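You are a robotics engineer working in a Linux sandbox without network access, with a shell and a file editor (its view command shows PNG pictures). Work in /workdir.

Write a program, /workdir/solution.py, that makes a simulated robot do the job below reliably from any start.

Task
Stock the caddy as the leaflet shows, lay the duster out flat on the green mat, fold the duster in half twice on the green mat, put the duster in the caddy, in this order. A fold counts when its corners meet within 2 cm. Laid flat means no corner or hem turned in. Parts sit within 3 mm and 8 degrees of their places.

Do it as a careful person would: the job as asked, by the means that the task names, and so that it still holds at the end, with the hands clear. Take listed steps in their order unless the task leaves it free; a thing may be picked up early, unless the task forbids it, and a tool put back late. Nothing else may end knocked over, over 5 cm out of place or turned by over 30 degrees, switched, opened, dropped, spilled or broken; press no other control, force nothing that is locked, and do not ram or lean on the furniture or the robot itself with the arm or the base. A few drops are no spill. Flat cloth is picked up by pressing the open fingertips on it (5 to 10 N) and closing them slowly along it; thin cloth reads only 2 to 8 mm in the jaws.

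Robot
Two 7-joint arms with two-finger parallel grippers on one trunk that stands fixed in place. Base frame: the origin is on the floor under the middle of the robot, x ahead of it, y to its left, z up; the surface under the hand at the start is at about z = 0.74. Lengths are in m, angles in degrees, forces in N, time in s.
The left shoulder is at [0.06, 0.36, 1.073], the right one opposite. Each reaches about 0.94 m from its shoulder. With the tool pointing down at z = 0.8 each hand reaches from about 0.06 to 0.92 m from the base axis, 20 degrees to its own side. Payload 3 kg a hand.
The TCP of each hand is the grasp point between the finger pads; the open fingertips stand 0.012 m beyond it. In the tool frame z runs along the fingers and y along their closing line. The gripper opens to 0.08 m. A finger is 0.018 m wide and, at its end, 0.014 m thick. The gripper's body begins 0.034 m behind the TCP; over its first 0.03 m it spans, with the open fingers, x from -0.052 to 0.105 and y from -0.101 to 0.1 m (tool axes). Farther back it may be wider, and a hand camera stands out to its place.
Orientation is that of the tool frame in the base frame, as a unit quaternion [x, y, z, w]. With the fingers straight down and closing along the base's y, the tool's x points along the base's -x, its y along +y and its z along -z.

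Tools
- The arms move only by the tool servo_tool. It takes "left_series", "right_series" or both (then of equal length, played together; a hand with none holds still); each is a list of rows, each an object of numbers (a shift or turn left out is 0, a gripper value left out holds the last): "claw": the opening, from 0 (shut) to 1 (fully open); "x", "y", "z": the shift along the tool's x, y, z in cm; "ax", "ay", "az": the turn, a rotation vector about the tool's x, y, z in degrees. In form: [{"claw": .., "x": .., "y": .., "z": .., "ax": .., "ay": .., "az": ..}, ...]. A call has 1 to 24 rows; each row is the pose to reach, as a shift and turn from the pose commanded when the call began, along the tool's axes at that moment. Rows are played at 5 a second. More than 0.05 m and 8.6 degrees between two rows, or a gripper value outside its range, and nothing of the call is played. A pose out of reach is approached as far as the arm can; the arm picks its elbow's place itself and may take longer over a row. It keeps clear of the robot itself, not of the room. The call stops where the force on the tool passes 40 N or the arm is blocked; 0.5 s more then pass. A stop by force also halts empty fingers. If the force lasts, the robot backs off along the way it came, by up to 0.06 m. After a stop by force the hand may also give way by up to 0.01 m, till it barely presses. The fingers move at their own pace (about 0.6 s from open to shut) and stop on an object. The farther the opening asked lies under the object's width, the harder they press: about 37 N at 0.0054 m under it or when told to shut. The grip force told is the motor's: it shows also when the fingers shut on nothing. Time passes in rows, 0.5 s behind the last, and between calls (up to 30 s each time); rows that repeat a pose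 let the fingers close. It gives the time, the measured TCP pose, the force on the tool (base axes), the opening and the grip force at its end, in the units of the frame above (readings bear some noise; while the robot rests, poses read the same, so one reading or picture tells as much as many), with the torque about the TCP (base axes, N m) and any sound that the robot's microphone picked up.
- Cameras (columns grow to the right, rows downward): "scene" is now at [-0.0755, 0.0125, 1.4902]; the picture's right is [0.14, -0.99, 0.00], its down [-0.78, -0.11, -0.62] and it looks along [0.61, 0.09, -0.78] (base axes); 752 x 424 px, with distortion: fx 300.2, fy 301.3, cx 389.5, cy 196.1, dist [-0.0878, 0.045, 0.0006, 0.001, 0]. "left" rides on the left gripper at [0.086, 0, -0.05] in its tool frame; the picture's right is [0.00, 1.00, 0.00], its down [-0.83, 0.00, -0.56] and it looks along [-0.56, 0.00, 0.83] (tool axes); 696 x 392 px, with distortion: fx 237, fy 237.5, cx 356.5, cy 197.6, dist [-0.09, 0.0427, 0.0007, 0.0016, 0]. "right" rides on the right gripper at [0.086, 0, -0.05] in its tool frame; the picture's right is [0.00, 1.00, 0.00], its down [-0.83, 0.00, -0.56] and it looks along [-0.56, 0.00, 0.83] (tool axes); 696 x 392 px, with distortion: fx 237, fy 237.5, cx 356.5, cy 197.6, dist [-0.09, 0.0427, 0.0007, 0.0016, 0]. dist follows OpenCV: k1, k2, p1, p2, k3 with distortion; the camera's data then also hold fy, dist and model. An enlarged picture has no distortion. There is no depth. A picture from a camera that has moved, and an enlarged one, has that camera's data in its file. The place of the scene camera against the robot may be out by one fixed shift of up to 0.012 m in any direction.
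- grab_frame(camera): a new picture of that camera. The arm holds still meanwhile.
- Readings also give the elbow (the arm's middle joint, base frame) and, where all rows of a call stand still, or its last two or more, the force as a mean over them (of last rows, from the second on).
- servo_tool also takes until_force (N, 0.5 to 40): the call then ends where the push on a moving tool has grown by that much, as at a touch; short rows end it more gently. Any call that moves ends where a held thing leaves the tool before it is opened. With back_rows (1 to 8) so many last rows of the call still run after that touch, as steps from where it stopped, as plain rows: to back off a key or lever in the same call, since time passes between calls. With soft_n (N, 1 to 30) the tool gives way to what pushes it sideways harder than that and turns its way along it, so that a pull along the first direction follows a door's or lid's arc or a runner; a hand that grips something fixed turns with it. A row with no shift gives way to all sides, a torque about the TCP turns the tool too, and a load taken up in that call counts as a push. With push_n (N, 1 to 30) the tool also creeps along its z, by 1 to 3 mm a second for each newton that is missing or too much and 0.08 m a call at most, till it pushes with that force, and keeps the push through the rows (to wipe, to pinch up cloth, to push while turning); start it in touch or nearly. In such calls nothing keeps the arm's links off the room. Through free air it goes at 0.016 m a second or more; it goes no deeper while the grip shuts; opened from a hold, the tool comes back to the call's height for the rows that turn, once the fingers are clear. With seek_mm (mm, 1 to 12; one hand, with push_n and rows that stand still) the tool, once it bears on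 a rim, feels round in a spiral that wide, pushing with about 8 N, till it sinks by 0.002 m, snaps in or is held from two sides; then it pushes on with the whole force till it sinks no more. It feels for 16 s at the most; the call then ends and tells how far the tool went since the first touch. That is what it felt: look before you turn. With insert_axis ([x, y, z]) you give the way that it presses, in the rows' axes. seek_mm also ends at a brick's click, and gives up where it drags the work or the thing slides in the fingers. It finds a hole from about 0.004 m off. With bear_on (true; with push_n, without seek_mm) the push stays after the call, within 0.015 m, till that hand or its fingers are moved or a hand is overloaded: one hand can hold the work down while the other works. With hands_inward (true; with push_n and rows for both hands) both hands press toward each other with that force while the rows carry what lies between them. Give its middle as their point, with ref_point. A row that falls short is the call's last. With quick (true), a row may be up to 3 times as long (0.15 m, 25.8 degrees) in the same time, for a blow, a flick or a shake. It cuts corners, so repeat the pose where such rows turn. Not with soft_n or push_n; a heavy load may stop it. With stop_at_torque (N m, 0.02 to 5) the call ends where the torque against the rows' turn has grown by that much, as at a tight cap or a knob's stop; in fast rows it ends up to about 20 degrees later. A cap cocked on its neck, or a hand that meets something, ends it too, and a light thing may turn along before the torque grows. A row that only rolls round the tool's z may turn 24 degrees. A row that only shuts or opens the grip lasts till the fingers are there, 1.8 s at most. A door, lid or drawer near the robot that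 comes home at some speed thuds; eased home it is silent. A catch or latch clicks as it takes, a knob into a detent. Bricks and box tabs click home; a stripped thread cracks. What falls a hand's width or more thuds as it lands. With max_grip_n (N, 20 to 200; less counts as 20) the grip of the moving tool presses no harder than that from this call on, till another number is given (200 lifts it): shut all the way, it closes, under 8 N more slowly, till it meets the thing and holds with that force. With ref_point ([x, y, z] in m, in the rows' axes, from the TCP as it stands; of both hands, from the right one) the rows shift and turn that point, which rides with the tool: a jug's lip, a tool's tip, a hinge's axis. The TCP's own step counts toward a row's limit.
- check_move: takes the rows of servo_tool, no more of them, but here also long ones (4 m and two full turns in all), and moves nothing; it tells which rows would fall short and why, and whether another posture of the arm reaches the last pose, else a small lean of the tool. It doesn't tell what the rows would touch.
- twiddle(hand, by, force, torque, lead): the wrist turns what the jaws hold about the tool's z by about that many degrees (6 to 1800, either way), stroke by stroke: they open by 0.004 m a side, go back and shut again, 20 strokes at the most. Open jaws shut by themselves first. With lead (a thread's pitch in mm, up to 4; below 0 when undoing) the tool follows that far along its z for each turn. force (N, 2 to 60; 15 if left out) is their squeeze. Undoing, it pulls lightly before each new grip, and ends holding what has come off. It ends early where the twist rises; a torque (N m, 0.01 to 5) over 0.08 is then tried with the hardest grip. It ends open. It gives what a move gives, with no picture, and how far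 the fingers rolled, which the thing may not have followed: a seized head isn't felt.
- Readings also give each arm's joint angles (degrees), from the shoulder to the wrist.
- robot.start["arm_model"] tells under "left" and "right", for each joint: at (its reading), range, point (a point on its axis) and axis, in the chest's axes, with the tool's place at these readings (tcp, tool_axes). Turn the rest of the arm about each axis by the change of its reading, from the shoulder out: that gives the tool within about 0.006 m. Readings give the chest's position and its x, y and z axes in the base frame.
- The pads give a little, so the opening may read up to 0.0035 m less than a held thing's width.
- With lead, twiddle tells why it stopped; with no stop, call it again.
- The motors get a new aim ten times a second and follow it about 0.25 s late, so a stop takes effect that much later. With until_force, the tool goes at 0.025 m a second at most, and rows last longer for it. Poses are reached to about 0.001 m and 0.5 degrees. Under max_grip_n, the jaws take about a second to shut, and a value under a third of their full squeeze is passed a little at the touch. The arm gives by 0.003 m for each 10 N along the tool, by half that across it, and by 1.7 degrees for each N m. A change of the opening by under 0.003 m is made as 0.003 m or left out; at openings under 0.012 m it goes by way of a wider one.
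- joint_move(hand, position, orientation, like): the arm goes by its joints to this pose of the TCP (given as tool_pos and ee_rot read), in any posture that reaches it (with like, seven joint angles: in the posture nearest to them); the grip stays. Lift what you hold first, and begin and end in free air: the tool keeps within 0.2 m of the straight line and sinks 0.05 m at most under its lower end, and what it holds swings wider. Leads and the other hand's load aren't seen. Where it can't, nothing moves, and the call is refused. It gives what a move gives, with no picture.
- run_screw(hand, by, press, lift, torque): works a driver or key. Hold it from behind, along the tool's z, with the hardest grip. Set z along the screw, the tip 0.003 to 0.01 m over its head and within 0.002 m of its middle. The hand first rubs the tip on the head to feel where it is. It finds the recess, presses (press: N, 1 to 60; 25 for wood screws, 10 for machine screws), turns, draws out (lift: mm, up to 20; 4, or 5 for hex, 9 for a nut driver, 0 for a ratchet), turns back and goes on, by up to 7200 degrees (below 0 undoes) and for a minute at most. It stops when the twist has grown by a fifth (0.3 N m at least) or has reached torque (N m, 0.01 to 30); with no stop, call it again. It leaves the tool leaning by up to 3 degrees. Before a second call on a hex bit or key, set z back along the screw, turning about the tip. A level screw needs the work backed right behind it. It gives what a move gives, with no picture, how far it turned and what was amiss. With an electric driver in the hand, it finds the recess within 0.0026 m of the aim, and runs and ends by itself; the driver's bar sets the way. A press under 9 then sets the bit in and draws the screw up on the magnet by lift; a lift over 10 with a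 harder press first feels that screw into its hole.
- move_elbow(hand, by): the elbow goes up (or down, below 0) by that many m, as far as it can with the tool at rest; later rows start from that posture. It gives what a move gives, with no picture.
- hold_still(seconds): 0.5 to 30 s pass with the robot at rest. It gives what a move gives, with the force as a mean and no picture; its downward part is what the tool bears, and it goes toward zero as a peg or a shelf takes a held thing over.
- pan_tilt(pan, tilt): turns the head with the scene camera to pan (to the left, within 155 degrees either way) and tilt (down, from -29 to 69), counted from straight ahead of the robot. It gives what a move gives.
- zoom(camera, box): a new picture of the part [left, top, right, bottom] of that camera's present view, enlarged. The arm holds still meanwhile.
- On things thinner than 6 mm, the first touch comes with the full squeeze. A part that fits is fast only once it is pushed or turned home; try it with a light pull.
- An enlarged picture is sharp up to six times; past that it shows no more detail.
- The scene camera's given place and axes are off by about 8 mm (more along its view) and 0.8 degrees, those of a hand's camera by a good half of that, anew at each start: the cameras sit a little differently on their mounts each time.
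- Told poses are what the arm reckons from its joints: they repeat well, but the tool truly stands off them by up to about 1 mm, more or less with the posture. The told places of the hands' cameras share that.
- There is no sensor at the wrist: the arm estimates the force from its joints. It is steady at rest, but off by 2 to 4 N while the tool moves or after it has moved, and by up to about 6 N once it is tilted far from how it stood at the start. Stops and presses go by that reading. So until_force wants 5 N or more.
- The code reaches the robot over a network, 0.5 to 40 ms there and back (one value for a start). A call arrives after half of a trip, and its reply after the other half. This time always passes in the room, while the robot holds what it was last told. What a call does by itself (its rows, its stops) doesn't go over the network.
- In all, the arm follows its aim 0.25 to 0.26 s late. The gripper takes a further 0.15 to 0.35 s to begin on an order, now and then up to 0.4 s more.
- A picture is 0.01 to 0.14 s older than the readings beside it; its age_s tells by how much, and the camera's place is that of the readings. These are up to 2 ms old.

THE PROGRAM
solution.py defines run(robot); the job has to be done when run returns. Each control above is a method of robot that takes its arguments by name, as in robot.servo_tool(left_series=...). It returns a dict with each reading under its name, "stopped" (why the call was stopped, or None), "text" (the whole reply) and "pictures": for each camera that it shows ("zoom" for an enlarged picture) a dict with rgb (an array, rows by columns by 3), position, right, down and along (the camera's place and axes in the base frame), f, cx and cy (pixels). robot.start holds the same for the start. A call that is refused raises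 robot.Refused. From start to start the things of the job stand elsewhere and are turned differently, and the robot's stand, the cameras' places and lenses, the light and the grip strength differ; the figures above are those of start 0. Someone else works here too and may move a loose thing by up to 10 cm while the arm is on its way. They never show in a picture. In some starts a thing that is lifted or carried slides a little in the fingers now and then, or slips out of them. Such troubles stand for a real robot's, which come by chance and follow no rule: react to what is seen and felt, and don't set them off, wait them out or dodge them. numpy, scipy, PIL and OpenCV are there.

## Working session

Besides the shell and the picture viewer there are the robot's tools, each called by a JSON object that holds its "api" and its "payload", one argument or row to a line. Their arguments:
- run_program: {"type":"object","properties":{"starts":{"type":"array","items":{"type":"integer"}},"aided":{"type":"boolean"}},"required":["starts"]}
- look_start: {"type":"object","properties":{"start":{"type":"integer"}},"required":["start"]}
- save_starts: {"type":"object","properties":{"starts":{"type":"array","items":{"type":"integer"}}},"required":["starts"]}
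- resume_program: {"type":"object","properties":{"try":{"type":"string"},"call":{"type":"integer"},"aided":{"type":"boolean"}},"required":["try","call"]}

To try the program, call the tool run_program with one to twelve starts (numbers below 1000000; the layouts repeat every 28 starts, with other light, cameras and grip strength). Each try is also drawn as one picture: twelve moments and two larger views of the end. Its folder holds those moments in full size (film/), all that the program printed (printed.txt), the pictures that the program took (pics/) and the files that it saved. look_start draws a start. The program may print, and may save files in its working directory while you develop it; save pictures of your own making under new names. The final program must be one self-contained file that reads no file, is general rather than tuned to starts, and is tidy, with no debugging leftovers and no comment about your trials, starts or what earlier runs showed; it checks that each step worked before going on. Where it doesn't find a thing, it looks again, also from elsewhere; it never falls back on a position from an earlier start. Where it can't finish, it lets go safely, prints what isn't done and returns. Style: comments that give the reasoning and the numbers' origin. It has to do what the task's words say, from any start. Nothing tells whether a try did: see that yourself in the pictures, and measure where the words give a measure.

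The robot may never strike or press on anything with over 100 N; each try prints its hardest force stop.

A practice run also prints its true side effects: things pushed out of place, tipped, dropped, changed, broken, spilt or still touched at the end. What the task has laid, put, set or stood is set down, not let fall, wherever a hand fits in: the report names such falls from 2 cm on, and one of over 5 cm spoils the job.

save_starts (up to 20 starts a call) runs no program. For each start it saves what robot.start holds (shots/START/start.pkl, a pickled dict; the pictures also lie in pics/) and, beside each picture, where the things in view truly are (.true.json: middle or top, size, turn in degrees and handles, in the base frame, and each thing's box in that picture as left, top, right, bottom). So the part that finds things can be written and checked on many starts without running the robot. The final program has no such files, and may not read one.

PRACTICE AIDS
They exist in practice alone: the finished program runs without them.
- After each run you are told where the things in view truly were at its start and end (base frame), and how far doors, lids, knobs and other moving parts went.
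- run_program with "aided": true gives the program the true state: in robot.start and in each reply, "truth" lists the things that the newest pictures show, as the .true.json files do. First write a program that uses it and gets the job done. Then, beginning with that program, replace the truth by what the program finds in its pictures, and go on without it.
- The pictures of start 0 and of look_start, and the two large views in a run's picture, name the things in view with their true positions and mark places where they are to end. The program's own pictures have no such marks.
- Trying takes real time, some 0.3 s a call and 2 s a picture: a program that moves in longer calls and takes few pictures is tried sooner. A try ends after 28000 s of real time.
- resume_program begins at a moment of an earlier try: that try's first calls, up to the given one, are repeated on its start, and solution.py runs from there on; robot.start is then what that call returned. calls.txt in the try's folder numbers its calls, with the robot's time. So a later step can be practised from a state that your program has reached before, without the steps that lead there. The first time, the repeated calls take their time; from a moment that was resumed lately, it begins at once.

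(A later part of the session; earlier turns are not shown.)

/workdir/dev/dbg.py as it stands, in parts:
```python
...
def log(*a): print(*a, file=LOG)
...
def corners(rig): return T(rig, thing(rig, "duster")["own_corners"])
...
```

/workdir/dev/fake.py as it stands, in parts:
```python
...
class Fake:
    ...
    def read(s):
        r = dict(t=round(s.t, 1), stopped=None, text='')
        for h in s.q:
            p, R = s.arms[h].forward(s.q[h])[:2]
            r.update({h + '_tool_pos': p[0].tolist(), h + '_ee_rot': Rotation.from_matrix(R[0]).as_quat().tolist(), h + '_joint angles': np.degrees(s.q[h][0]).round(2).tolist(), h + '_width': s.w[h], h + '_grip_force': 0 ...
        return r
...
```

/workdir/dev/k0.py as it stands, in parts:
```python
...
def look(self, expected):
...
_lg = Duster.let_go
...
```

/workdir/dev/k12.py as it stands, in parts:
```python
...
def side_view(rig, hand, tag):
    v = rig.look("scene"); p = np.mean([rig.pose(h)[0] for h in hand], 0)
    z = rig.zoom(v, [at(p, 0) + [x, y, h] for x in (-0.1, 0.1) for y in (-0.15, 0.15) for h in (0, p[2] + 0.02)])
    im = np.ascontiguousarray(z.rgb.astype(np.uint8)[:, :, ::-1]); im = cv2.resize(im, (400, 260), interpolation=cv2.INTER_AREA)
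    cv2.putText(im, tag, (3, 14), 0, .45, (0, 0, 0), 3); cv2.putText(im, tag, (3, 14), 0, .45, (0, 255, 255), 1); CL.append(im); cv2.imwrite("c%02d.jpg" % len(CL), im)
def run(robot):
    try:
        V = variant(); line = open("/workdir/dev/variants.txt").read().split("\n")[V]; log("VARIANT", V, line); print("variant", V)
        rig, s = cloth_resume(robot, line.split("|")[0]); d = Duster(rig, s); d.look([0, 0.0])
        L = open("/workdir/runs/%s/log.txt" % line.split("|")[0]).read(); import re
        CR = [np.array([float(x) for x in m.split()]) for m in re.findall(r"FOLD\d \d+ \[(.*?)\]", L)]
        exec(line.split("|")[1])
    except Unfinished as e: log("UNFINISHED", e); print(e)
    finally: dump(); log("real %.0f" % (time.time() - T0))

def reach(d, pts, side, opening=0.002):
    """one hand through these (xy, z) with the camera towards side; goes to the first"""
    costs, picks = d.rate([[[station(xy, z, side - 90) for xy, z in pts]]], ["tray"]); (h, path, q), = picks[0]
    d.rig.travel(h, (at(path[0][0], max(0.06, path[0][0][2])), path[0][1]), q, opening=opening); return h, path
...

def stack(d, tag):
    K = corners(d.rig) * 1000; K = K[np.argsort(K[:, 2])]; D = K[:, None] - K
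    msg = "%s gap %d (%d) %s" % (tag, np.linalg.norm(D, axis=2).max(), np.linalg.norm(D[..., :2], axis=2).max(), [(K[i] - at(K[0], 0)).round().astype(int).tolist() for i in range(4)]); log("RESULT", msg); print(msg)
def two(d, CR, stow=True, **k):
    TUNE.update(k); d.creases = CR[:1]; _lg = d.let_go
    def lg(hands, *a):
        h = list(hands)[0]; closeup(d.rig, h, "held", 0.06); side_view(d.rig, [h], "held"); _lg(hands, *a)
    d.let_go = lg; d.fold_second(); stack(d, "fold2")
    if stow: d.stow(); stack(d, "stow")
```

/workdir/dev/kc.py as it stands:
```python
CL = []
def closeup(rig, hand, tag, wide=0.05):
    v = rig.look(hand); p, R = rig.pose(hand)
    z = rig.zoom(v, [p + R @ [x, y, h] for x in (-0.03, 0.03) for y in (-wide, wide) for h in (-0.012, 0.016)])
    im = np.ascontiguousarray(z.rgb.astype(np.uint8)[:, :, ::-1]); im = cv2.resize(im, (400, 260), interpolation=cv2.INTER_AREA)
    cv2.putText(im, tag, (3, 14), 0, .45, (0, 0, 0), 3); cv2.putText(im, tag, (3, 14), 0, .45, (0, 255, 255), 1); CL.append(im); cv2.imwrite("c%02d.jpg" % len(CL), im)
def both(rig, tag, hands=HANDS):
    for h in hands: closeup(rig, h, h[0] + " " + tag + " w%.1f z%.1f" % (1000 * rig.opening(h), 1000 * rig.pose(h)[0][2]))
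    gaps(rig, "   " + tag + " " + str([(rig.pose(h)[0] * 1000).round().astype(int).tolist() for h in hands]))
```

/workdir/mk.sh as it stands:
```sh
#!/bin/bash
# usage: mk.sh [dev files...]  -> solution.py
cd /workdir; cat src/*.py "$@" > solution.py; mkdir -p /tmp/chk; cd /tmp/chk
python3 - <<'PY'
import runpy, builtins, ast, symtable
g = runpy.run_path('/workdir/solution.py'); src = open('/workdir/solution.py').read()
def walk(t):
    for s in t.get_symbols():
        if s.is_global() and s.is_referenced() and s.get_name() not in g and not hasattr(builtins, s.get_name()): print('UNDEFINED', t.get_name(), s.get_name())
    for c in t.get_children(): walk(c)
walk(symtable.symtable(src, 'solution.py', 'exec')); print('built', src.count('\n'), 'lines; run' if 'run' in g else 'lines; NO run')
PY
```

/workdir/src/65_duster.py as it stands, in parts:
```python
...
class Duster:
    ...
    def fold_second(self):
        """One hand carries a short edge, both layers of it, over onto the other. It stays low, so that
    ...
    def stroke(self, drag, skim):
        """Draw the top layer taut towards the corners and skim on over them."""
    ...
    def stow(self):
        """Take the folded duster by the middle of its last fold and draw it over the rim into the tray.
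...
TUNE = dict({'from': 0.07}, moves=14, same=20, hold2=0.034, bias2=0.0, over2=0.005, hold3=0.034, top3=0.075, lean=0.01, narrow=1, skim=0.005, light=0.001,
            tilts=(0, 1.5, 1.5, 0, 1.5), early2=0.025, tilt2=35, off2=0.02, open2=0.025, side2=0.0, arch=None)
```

View /workdir/view/m.png

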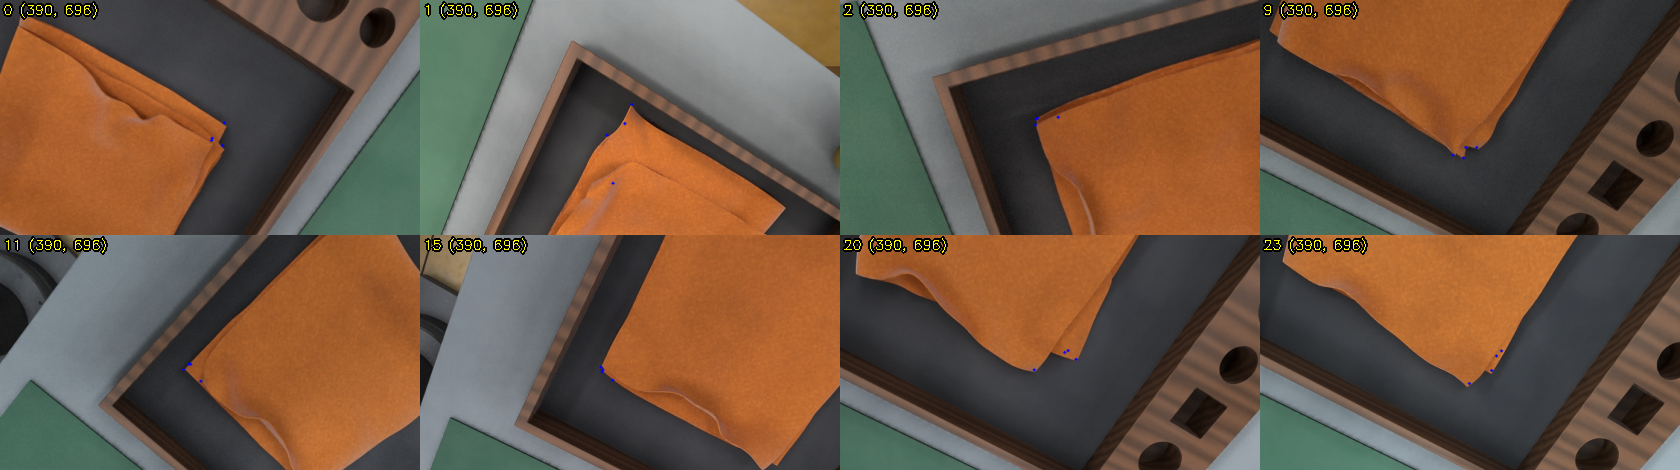

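```bash
cd /workdir; python3 - <<'E'
p='dev/k12.py'; s=open(p).read()
s=s[:s.index("def reach(d, pts")]
s=s.replace('''        exec(line''','''        d.order = eval(re.findall(r"ORDER (.*)", L)[0]) if "ORDER" in L else [0, 1, 2, 3]
        exec(line''')
s+='''
def stack(d, tag):
    K = corners(d.rig) * 1000; D = K[:, None] - K; u, v = d.creases; A = K[d.order]
    msg = "RESULT %s gap %d (%d) " % (tag, np.linalg.norm(D, axis=2).max(), np.linalg.norm(D[..., :2], axis=2).max()) + ' '.join('(%d,%d,z%d)' % ((a - A[0])[:2] @ u, (a - A[0])[:2] @ v, a[2]) for a in A) + " sides %s" % (d.shape.lengths * 1000).round()
    log(msg); print(msg)
def two(d, CR, stow=False, **k):
    TUNE.update(k); d.creases = CR[:1]; _lg = d.let_go; d.from_hem = lambda p: (p - d.shape.middle) @ CR[1]
    def lg(hands, *a):
        h = list(hands)[0]; closeup(d.rig, h, "held", 0.06); side_view(d.rig, [h], "held"); _lg(hands, *a)
    d.let_go = lg; d.fold_second(); stack(d, "fold2"); d.let_go = _lg
    d.stroke(0, True); d.look(d.shape.middle); stack(d, "skim")
    if stow: d.stow(); stack(d, "stow")
HIGH = [(0.06, 0.036, 0), (0.2, 0.065, 0.3), (0.4, 0.082, 0.8), (0.6, 0.078, 1), (0.8, 0.062, 1), (1, 0.05, 1)]
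'''
open(p,'w').write(s)
E
cat > dev/variants.txt <<'E'
075_start14|two(d, CR, tilt2=35, arch=HIGH)
075_start14|two(d, CR, tilt2=35, arch=HIGH, bias2=-0.035)
075_start14|two(d, CR, tilt2=20, bias2=-0.035)
E
rm -rf ctr/*; ./mk.sh dev/dbg.py dev/k0.py dev/kc.py dev/k12.py; cat dev/e2.py
```

```text
UNDEFINED top side
UNDEFINED top x
UNDEFINED top y
built 2213 lines; run
exec(open('/workdir/dev/offline.py').read())
import glob
# e2.py run...: close-ups and enlarged top views of resumed fold experiments
ims=[]; W=240
for run in sys.argv[1:]:
    run=glob.glob('/workdir/runs/%s_*'%run)[0].split('/')[-1]
    row=[cv2.resize(cv2.imread(f),(360,W)) for f in sorted(glob.glob('/workdir/runs/%s/c*.jpg'%run))[:2]]
    for d in [d for d in load(run) if 'held' in d][1:3]:
        t=[t for t in d['truth'] or [] if t['name']=='duster']; v=mkview(d)
        K=(np.array(t[0]['own_corners'])-d['origin'])@d['axes']; c=(np.array(t[0].get('middle') or t[0].get('center') or t[0].get('centre'))-d['origin'])@d['axes']; h=0.1
        im=bgr(v.colours(level_grid(c[:2],h,0.008,2*h/W))[0][::-1,::-1])[:W,:W].copy()
        for i,k in enumerate(K): cv2.circle(im,(int((h-(k[1]-c[1]))/(2*h)*W),int((h-(k[0]-c[0]))/(2*h)*W)),2,(255,0,0),-1)
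        row.append(label(im,run[:3]))
    im=np.hstack(row); ims.append(np.pad(im,((0,0),(0,1200-im.shape[1]),(0,0))))
cv2.imwrite('/workdir/view/m.png',np.vstack(ims))
```

{"api": "resume_program", "payload": {
  "try": "075_start14",
  "call": 165,
  "aided": true
}}

```text
start 14: the program ran to its end; ended at 474 s after 28 calls; force stops 0; side effects: none; picture: runs/076_start14/film.png
truly, at the start (base frame, m): graphite tube middle [0.66, 0.592, 0.767], turned -173.0 degrees; brass slide middle [0.458, 0.623, 0.77], turned -165.0 degrees; fret oil bottle middle [0.521, 0.616, 0.777], turned 9.0 degrees; string wax stick middle [0.66, 0.635, 0.774], turned -116.0 degrees; guitar polish bottle middle [0.664, 0.446, 0.785], turned -166.0 degrees; soundhole humidifier middle [0.707, 0.603, 0.777], turned 29.0 degrees; duster middle [0.775, 0.093, 0.754], its own corners [[0.725, 0.155, 0.741], [0.673, 0.104, 0.752], [0.881, 0.059, 0.741], [0.804, 0.184, 0.742]], 36% lying open; green mat top [0.487, 0.167, 0.742], turned 90.0 degrees; caddy top [0.472, 0.473, 0.746], turned 90.0 degrees; thumb nut middle [0.635, -0.21, 0.886], turned -90.0 degrees; burnt valve middle [0.635, -0.172, 0.829], turned -90.0 degrees; retainer bar middle [0.635, -0.21, 0.874], turned -90.0 degrees; burnt valve middle [0.635, -0.248, 0.829], turned -90.0 degrees; pickup cover middle [0.467, 0.818, 0.751], turned -90.0 degrees; amplifier chassis middle [0.67, -0.21, 0.815], turned -90.0 degrees
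truly, at the end (base frame, m): graphite tube middle [0.66, 0.592, 0.767], turned -173.0 degrees; brass slide middle [0.458, 0.623, 0.77], turned -165.0 degrees; fret oil bottle middle [0.521, 0.616, 0.777], turned 9.0 degrees; string wax stick middle [0.66, 0.635, 0.774], turned -116.0 degrees; guitar polish bottle middle [0.664, 0.446, 0.785], turned -166.0 degrees; soundhole humidifier middle [0.707, 0.603, 0.777], turned 29.0 degrees; duster middle [0.518, 0.108, 0.751], its own corners [[0.563, 0.092, 0.755], [0.537, 0.089, 0.744], [0.532, 0.047, 0.743], [0.551, 0.144, 0.743]], 24% lying open; green mat top [0.487, 0.167, 0.742], turned 90.0 degrees; caddy top [0.472, 0.473, 0.746], turned 90.0 degrees; thumb nut middle [0.635, -0.21, 0.886], turned -90.0 degrees; burnt valve middle [0.635, -0.172, 0.829], turned -90.0 degrees; retainer bar middle [0.635, -0.21, 0.874], turned -90.0 degrees; small pickup ring middle [0.537, -0.7, 0.757], turned 0.0 degrees; burnt valve middle [0.635, -0.248, 0.829], turned -90.0 degrees; parts board middle [0.617, -0.7, 0.749], turned -90.0 degrees
variant 0
RESULT fold2 gap 98 (95) (0,0,z3) (29,-91,z3) (21,-52,z4) (2,-2,z36) sides [100. 114. 149. 137.]
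RESULT skim gap 98 (98) (0,0,z3) (30,-94,z3) (20,-53,z4) (-5,-52,z15) sides [112. 122. 143. 155.]
```

{"api": "resume_program", "payload": {
  "try": "075_start14",
  "call": 165,
  "aided": true
}}

```text
start 14: the program ran to its end; ended at 478 s after 28 calls; force stops 0; side effects: none; picture: runs/077_start14/film.png
truly, at the start (base frame, m): graphite tube middle [0.66, 0.592, 0.767], turned -173.0 degrees; brass slide middle [0.458, 0.623, 0.77], turned -165.0 degrees; fret oil bottle middle [0.521, 0.616, 0.777], turned 9.0 degrees; string wax stick middle [0.66, 0.635, 0.774], turned -116.0 degrees; guitar polish bottle middle [0.664, 0.446, 0.785], turned -166.0 degrees; soundhole humidifier middle [0.707, 0.603, 0.777], turned 29.0 degrees; duster middle [0.775, 0.093, 0.754], its own corners [[0.725, 0.155, 0.741], [0.673, 0.104, 0.752], [0.881, 0.059, 0.741], [0.804, 0.184, 0.742]], 36% lying open; green mat top [0.487, 0.167, 0.742], turned 90.0 degrees; caddy top [0.472, 0.473, 0.746], turned 90.0 degrees; thumb nut middle [0.635, -0.21, 0.886], turned -90.0 degrees; burnt valve middle [0.635, -0.172, 0.829], turned -90.0 degrees; retainer bar middle [0.635, -0.21, 0.874], turned -90.0 degrees; burnt valve middle [0.635, -0.248, 0.829], turned -90.0 degrees; pickup cover middle [0.467, 0.818, 0.751], turned -90.0 degrees; amplifier chassis middle [0.67, -0.21, 0.815], turned -90.0 degrees
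truly, at the end (base frame, m): graphite tube middle [0.66, 0.592, 0.767], turned -173.0 degrees; brass slide middle [0.458, 0.623, 0.77], turned -165.0 degrees; fret oil bottle middle [0.521, 0.616, 0.777], turned 9.0 degrees; string wax stick middle [0.66, 0.635, 0.774], turned -116.0 degrees; guitar polish bottle middle [0.664, 0.446, 0.785], turned -166.0 degrees; soundhole humidifier middle [0.707, 0.603, 0.777], turned 29.0 degrees; duster middle [0.521, 0.125, 0.751], its own corners [[0.546, 0.065, 0.761], [0.595, 0.08, 0.747], [0.522, 0.039, 0.743], [0.549, 0.138, 0.743]], 25% lying open; green mat top [0.487, 0.167, 0.742], turned 90.0 degrees; caddy top [0.472, 0.473, 0.746], turned 90.0 degrees; thumb nut middle [0.635, -0.21, 0.886], turned -90.0 degrees; burnt valve middle [0.635, -0.172, 0.829], turned -90.0 degrees; retainer bar middle [0.635, -0.21, 0.874], turned -90.0 degrees; small pickup ring middle [0.537, -0.7, 0.757], turned 0.0 degrees; burnt valve middle [0.635, -0.248, 0.829], turned -90.0 degrees; parts board middle [0.617, -0.7, 0.749], turned -90.0 degrees
variant 1
RESULT fold2 gap 112 (111) (0,0,z3) (37,-92,z3) (-42,-52,z14) (-7,10,z18) sides [141.  96. 145. 151.]
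RESULT skim gap 102 (102) (0,0,z3) (39,-95,z3) (-38,-62,z7) (12,-72,z21) sides [134. 102. 144. 149.]
```

{"api": "resume_program", "payload": {
  "try": "075_start14",
  "call": 165,
  "aided": true
}}

```text
start 14: the program ran to its end; ended at 479 s after 28 calls; force stops 0; side effects: none; picture: runs/078_start14/film.png
truly, at the start (base frame, m): graphite tube middle [0.66, 0.592, 0.767], turned -173.0 degrees; brass slide middle [0.458, 0.623, 0.77], turned -165.0 degrees; fret oil bottle middle [0.521, 0.616, 0.777], turned 9.0 degrees; string wax stick middle [0.66, 0.635, 0.774], turned -116.0 degrees; guitar polish bottle middle [0.664, 0.446, 0.785], turned -166.0 degrees; soundhole humidifier middle [0.707, 0.603, 0.777], turned 29.0 degrees; duster middle [0.775, 0.093, 0.754], its own corners [[0.725, 0.155, 0.741], [0.673, 0.104, 0.752], [0.881, 0.059, 0.741], [0.804, 0.184, 0.742]], 36% lying open; green mat top [0.487, 0.167, 0.742], turned 90.0 degrees; caddy top [0.472, 0.473, 0.746], turned 90.0 degrees; thumb nut middle [0.635, -0.21, 0.886], turned -90.0 degrees; burnt valve middle [0.635, -0.172, 0.829], turned -90.0 degrees; retainer bar middle [0.635, -0.21, 0.874], turned -90.0 degrees; burnt valve middle [0.635, -0.248, 0.829], turned -90.0 degrees; pickup cover middle [0.467, 0.818, 0.751], turned -90.0 degrees; amplifier chassis middle [0.67, -0.21, 0.815], turned -90.0 degrees
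truly, at the end (base frame, m): graphite tube middle [0.66, 0.592, 0.767], turned -173.0 degrees; brass slide middle [0.458, 0.623, 0.77], turned -165.0 degrees; fret oil bottle middle [0.521, 0.616, 0.777], turned 9.0 degrees; string wax stick middle [0.66, 0.635, 0.774], turned -116.0 degrees; guitar polish bottle middle [0.664, 0.446, 0.785], turned -166.0 degrees; soundhole humidifier middle [0.707, 0.603, 0.777], turned 29.0 degrees; duster middle [0.522, 0.118, 0.752], its own corners [[0.53, 0.057, 0.763], [0.589, 0.066, 0.746], [0.522, 0.034, 0.743], [0.548, 0.141, 0.743]], 23% lying open; green mat top [0.487, 0.167, 0.742], turned 90.0 degrees; caddy top [0.472, 0.473, 0.746], turned 90.0 degrees; thumb nut middle [0.635, -0.21, 0.886], turned -90.0 degrees; burnt valve middle [0.635, -0.172, 0.829], turned -90.0 degrees; retainer bar middle [0.635, -0.21, 0.874], turned -90.0 degrees; small pickup ring middle [0.537, -0.7, 0.757], turned 0.0 degrees; burnt valve middle [0.635, -0.248, 0.829], turned -90.0 degrees; parts board middle [0.617, -0.7, 0.749], turned -90.0 degrees
variant 2
RESULT fold2 gap 104 (104) (0,0,z3) (34,-99,z3) (-39,-64,z13) (18,-56,z35) sides [142.  91. 147. 146.]
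RESULT skim gap 110 (110) (0,0,z3) (39,-103,z3) (-31,-78,z6) (28,-81,z23) sides [131.  96. 147. 135.]
```

```bash
cd /workdir; python3 dev/e2.py 076 077 078
```

```text
(no output)
```

View /workdir/view/m.png

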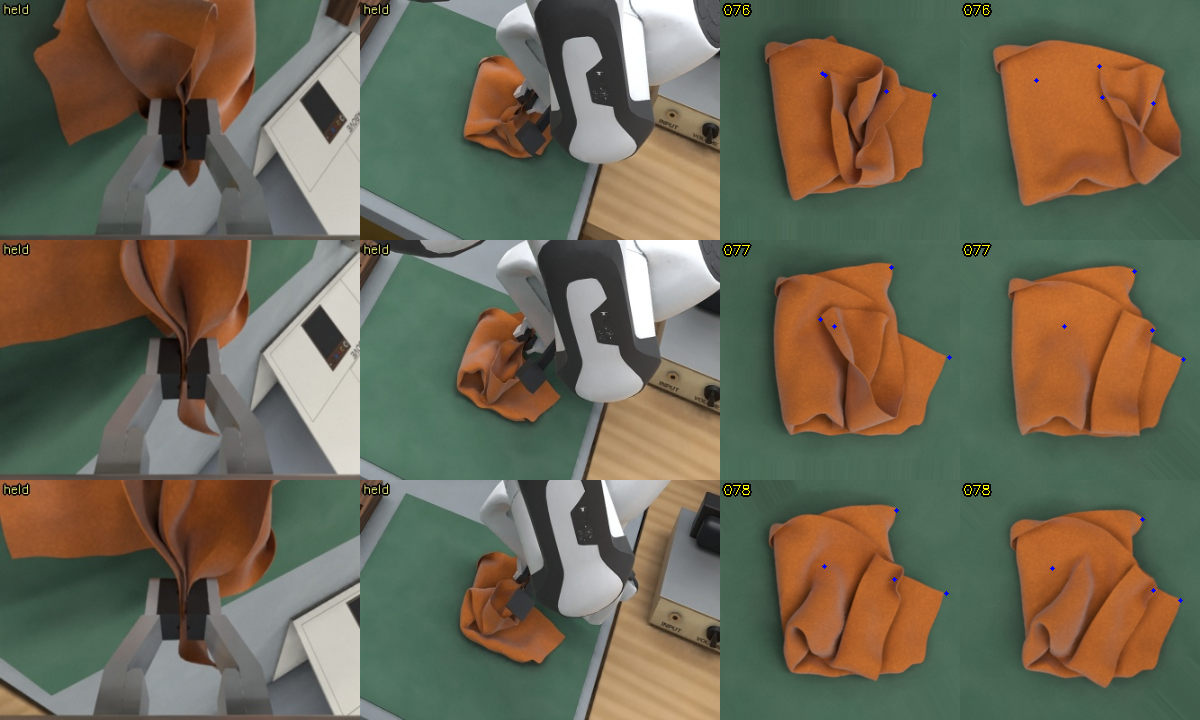

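```bash
cd /workdir; head -12 runs/076_start14/log.txt | cut -c1-220; grep -B8 -A3 "^FOLD1" runs/075_start14/log.txt | cut -c1-220; sed -n 158,168p runs/075_start14/calls.txt | cut -c1-150; tail -2 runs/07[678]_start14/log.txt
```

```text
VARIANT 0 075_start14|two(d, CR, tilt2=35, arch=HIGH)
 436.1 call 4 LOOK area 0.493 mid [15. 28.] sides [104. 233. 151. 274.] short [ 8. 30.  7. 10.] real 766
        truth open 0.47 top 0.024 [[38, 146, 3], [75, 128, 5], [45, -120, 3], [62, -31, 5]] gaps [41, 266, 249, 178, 159, 90]
        plan fold [([0.1, -1.0], 19.7, 4.7), ([-0.1, 1.0], 0.4, -4.4)]
        pinch left True w 2.7 z 16.3 F [1. 0. 6.] open 42
 450.6 call 10 take True [('left', [1.0, 115.0], 'slide', 2.7)]
        let go  [('left', 2.6, [27.0, -68.0, 48.0])]
 462.4 call 21 LOOK area 0.220 mid [ 27. -42.] sides [100. 114. 149. 137.] short [23.  6. 16.  4.] real 835
        truth open 0.21 top 0.050 [[61, -27, 36], [48, -78, 4], [45, -118, 3], [63, -24, 3]] gaps [61, 98, 40, 33, 56, 95]
RESULT fold2 gap 98 (95) (0,0,z3) (29,-91,z3) (21,-52,z4) (2,-2,z36) sides [100. 114. 149. 137.]
 474.1 call 28 LOOK area 0.260 mid [ 32. -64.] sides [112. 122. 143. 155.] short [23.  5.  9.  2.] real 858
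        truth open 0.24 top 0.045 [[75, -76, 15], [49, -79, 4], [44, -121, 3], [63, -24, 3]] gaps [28, 55, 42, 54, 56, 98]
FLAT 139
        plan fold [([0.2, -1.0], 50.0, -3.1), ([1.0, 0.1], 0.5, -0.7), ([-0.2, 1.0], 29.6, -3.1), ([-1.0, -0.1], 0.1, -4.4)]
        pinch left True w 1.9 z 15.4 F [-2.  2.  9.] open 44
        pinch right True w 1.8 z 15.3 F [2. 1. 0.] open 44
 387.8 call 152 take True [('left', [3.0, 99.0], 'tip', 1.9), ('right', [28.0, -104.0], 'tip', 1.8)]
        let go span 0.207 [('left', 1.9, [-19.0, 97.0, 49.0]), ('right', 1.8, [6.0, -108.0, 48.0])]
 416.4 call 165 LOOK area 0.526 mid [31. -2.] sides [129. 258. 126. 257.] short [0. 6. 4. 1.] real 594
        truth open 0.5 top 0.014 [[77, 132, 3], [75, 129, 8], [105, -116, 11], [103, -119, 3]] gaps [6, 249, 246, 252, 249, 8]
FOLD1 165 [-0.9925 -0.1224]
        plan fold [([0.1, -1.0], 0.9, -1.0), ([-0.1, 1.0], 0.1, -5.0)]
        pinch left True w 2.4 z 15.7 F [ 2. -0.  4.] open 42
 432.3 call 171 take True [('left', [21.0, 92.0], 'slide', 2.4)]
158 404.1 s servo_tool
159 409.6 s servo_tool
160 411.3 s servo_tool
161 413.5 s joint_move
162 416.4 s servo_tool
163 416.5 s grab_frame
164 416.5 s zoom
165 422.4 s servo_tool
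166 423.7 s servo_tool
167 424.8 s servo_tool
168 426.1 s servo_tooltail: option used in invalid context -- 2
```

```bash
cd /workdir; for s in 0 1 2 4 5 7 9 11 14 15 20 23; do echo "$s $(tail -n1 runs/075_start$s/log.txt) $(stat -c '%y' runs/075_start$s/log.txt | cut -c12-19) $(stat -c '%y' runs/075_start$s/setup.pkl | cut -c12-19) $(wc -l < runs/075_start$s/calls.txt) $(tail -n1 runs/075_start$s/calls.txt)"; done; for r in 076 077 078; do tail -n1 runs/${r}_start14/log.txt; done; grep "LOOK\|real" runs/075_start14/log.txt | awk '{print $1,$3,$NF}' | tr '\n' ';'; nproc; uptime
```

```text
0 real 1329 12:13:54 11:52:40 407 407 935.5 s zoom
1 real 1566 12:18:04 11:52:54 473 473 1144.5 s zoom
2 real 1148 12:10:47 11:52:31 383 383 942.8 s zoom
4 real 2518 12:33:02 11:52:04 491 491 1339.2 s zoom
5 real 4318 13:03:05 11:51:53 976 976 2548.2 s zoom
7 real 1084 12:09:33 11:52:24 291 291 716.6 s zoom
9 real 1731 12:20:25 11:52:26 472 472 1192.6 s zoom
11 real 937 12:06:41 11:51:50 251 251 567.0 s zoom
14 real 819 12:04:46 11:51:54 231 231 534.8 s zoom
15 real 768 12:03:52 11:51:52 209 209 465.8 s zoom
20 real 1332 12:13:15 11:51:58 364 364 873.4 s zoom
23 real 1001 12:08:29 11:52:43 282 282 670.5 s zoom
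real 858
real 106
real 109
60.4 31 62;103.8 47 149;167.4 71 273;241.4 98 396;338.7 132 491;348.6 139 506;416.4 165 594;443.9 178 642;458.4 191 664;469.7 198 687;509.9 212 784;523.4 225 803;534.7 232 819;real  819;2
 13:29:49 up 13:19,  0 users,  load average: 0.06, 0.02, 0.00
```

```bash
cd /workdir; python3 - <<'E'
import cv2,numpy as np,glob
def row(run,idx): return np.hstack([cv2.resize(cv2.imread('runs/075_start%d/t%02d.jpg'%(run,i)),(210,210),interpolation=cv2.INTER_AREA) for i in idx])
cv2.imwrite('view/m.png',np.vstack([row(4,range(1,9)),row(4,range(9,17)),row(9,range(2,10)),row(23,range(2,10)),row(20,range(3,11))]))
E
grep -c "meet" runs/075_start*/log.txt | tr '\n' ' '; grep "plan\|servo" runs/075_start4/log.txt | cut -c1-150 | head -40
```

```text
runs/075_start0/log.txt:0 runs/075_start1/log.txt:0 runs/075_start11/log.txt:2 runs/075_start14/log.txt:0 runs/075_start15/log.txt:1 runs/075_start2/log.txt:0 runs/075_start20/log.txt:1 runs/075_start23/log.txt:0 runs/075_start4/log.txt:16 runs/075_start5/log.txt:0 runs/075_start7/log.txt:0 runs/075_start9/log.txt:0    call 18 servo_tool | left hand out of reach, approached as far as the arm can: row 16 (row 16: joint 7 at its end (1 is at the shoulder); short by 
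   call 19 servo_tool | left hand out of reach, approached as far as the arm can: row 2 (row 2: joint 7 at its end (1 is at the shoulder); short by 0.
   call 20 servo_tool | left hand out of reach, approached as far as the arm can: row 2 (row 2: joint 7 at its end (1 is at the shoulder); short by 0.
   call 22 servo_tool | left hand out of reach, approached as far as the arm can: row 9 (row 9: the arm is stretched; short by 0.015 m and 0.0 degrees
   call 23 servo_tool | left hand out of reach, approached as far as the arm can: row 2 (row 2: the arm is stretched; short by 0.029 m and 1.0 degrees
   call 24 servo_tool | left hand out of reach, approached as far as the arm can: row 2 (row 2: the arm is stretched; short by 0.032 m and 1.0 degrees
   call 26 servo_tool | left hand out of reach, approached as far as the arm can: row 12 (row 12: the arm is stretched; short by 0.026 m and 3.0 degre
   call 27 servo_tool | left hand out of reach, approached as far as the arm can: row 2 (row 2: the arm is stretched; short by 0.02 m and 2.0 degrees)
   call 28 servo_tool | left hand out of reach, approached as far as the arm can: row 2 (row 2: the arm is stretched; short by 0.022 m and 2.0 degrees
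   call 30 servo_tool | left hand out of reach, approached as far as the arm can: row 12 (row 12: the arm is stretched; short by 0.014 m and 2.0 degre
   call 31 servo_tool | left hand out of reach, approached as far as the arm can: row 2 (row 2: the arm is stretched; short by 0.018 m and 1.0 degrees
   call 32 servo_tool | left hand out of reach, approached as far as the arm can: row 2 (row 2: the arm is stretched; short by 0.02 m and 1.0 degrees)
        plan 1 span 0.000->0.000 KITE cost 0.0 (150, [0.0, 0.0], 0.0) cpu 1.9
        plan 2 span 0.275->0.323 TRI cost 0.0 (60, [0.04, -0.02], 5.5) cpu 3.3
   call 70 servo_tool | stopped in row 4 (right hand): the held thing left the tool; the commanded pose is now the measured one [('left', [-142.0, 64.
        plan 2 span 0.270->0.323 TRI cost 1.0 (60, [0.04, -0.02], 5.5) cpu 2.0
   call 106 servo_tool | stopped in row 7 (right hand): the force on the tool passed its limit at 40 N (the readings are from after the stop); the com
        plan 2 span 0.192->0.323 SQUARE cost 5.6 (258, [0.0, 0.009], 12.4) cpu 7.5
   call 124 servo_tool | left hand out of reach, approached as far as the arm can: row 18 (row 18: the arm would meet the other arm; short by 0.005 m 
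   call 125 servo_tool | stopped in row 21 (left hand): the force on the tool changed by as much as was asked; the commanded pose now lies on the row'
   call 126 servo_tool | left hand out of reach, approached as far as the arm can: row 15 (row 15: the arm would meet the other arm; short by 0.015 m 
   call 128 servo_tool | left hand out of reach, approached as far as the arm can: row 2 (row 2: the arm would meet the other arm; short by 0.007 m an
   call 130 servo_tool | left hand out of reach, approached as far as the arm can: row 1 (row 1: the arm would meet the other arm; short by 0.007 m an
        plan 2 span 0.285->0.323 TRI cost 3.4 (285, [0.0, 0.0], 5.0) cpu 2.6
        plan 2 span 0.205->0.323 SQUARE cost 5.9 (258, [0.0, 0.009], 12.4) cpu 4.0
   call 182 servo_tool | left hand out of reach, approached as far as the arm can: row 5 (row 5: the arm is stretched; short by 0.003 m and 0.0 degree
   call 185 servo_tool | stopped in row 12 (left hand): the force on the tool changed by as much as was asked; the commanded pose now lies on the row'
        plan 1 span 0.000->0.000 KITE cost 0.1 (150, [0.0, 0.0], 0.0) cpu 1.1
        plan 2 span 0.297->0.323 TRI cost 0.0 (285, [0.0, 0.0], 5.0) cpu 2.3
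        plan 2 span 0.193->0.323 SQUARE cost 5.7 (258, [0.0, 0.009], 12.4) cpu 4.2
   call 257 servo_tool | left hand out of reach, approached as far as the arm can: row 4 (row 4: the arm would meet the other arm; short by 0.005 m an
   call 260 servo_tool | stopped in row 13 (left hand): the force on the tool changed by as much as was asked; the commanded pose now lies on the row'
        plan 2 span 0.182->0.186 SQUARE cost 12.0 (258, [0.0, 0.009], 12.4) cpu 4.5
        plan 2 span 0.201->0.208 SQUARE cost 6.1 (258, [0.0, 0.009], 12.4) cpu 4.5
   call 285 servo_tool | left hand out of reach, approached as far as the arm can: row 14 (row 14: the arm would meet the other arm; short by 0.01 m a
   call 288 servo_tool | left hand out of reach, approached as far as the arm can: row 11 (row 11: the arm would meet the other arm; short by 0.015 m 
   call 292 servo_tool | left hand out of reach, approached as far as the arm can: row 5 (row 5: the arm would meet the other arm; short by 0.004 m an
        plan 2 span 0.207->0.323 SQUARE cost 6.1 (258, [0.0, 0.009], 12.4) cpu 4.8
   call 311 servo_tool | stopped in row 5 (left hand): the held thing left the tool; the commanded pose is now the measured one [('left', [-50.0, 165.
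        plan 2 span 0.233->0.323 SQUARE cost 6.6 (258, [0.0, 0.009], 12.4) cpu 4.6
```

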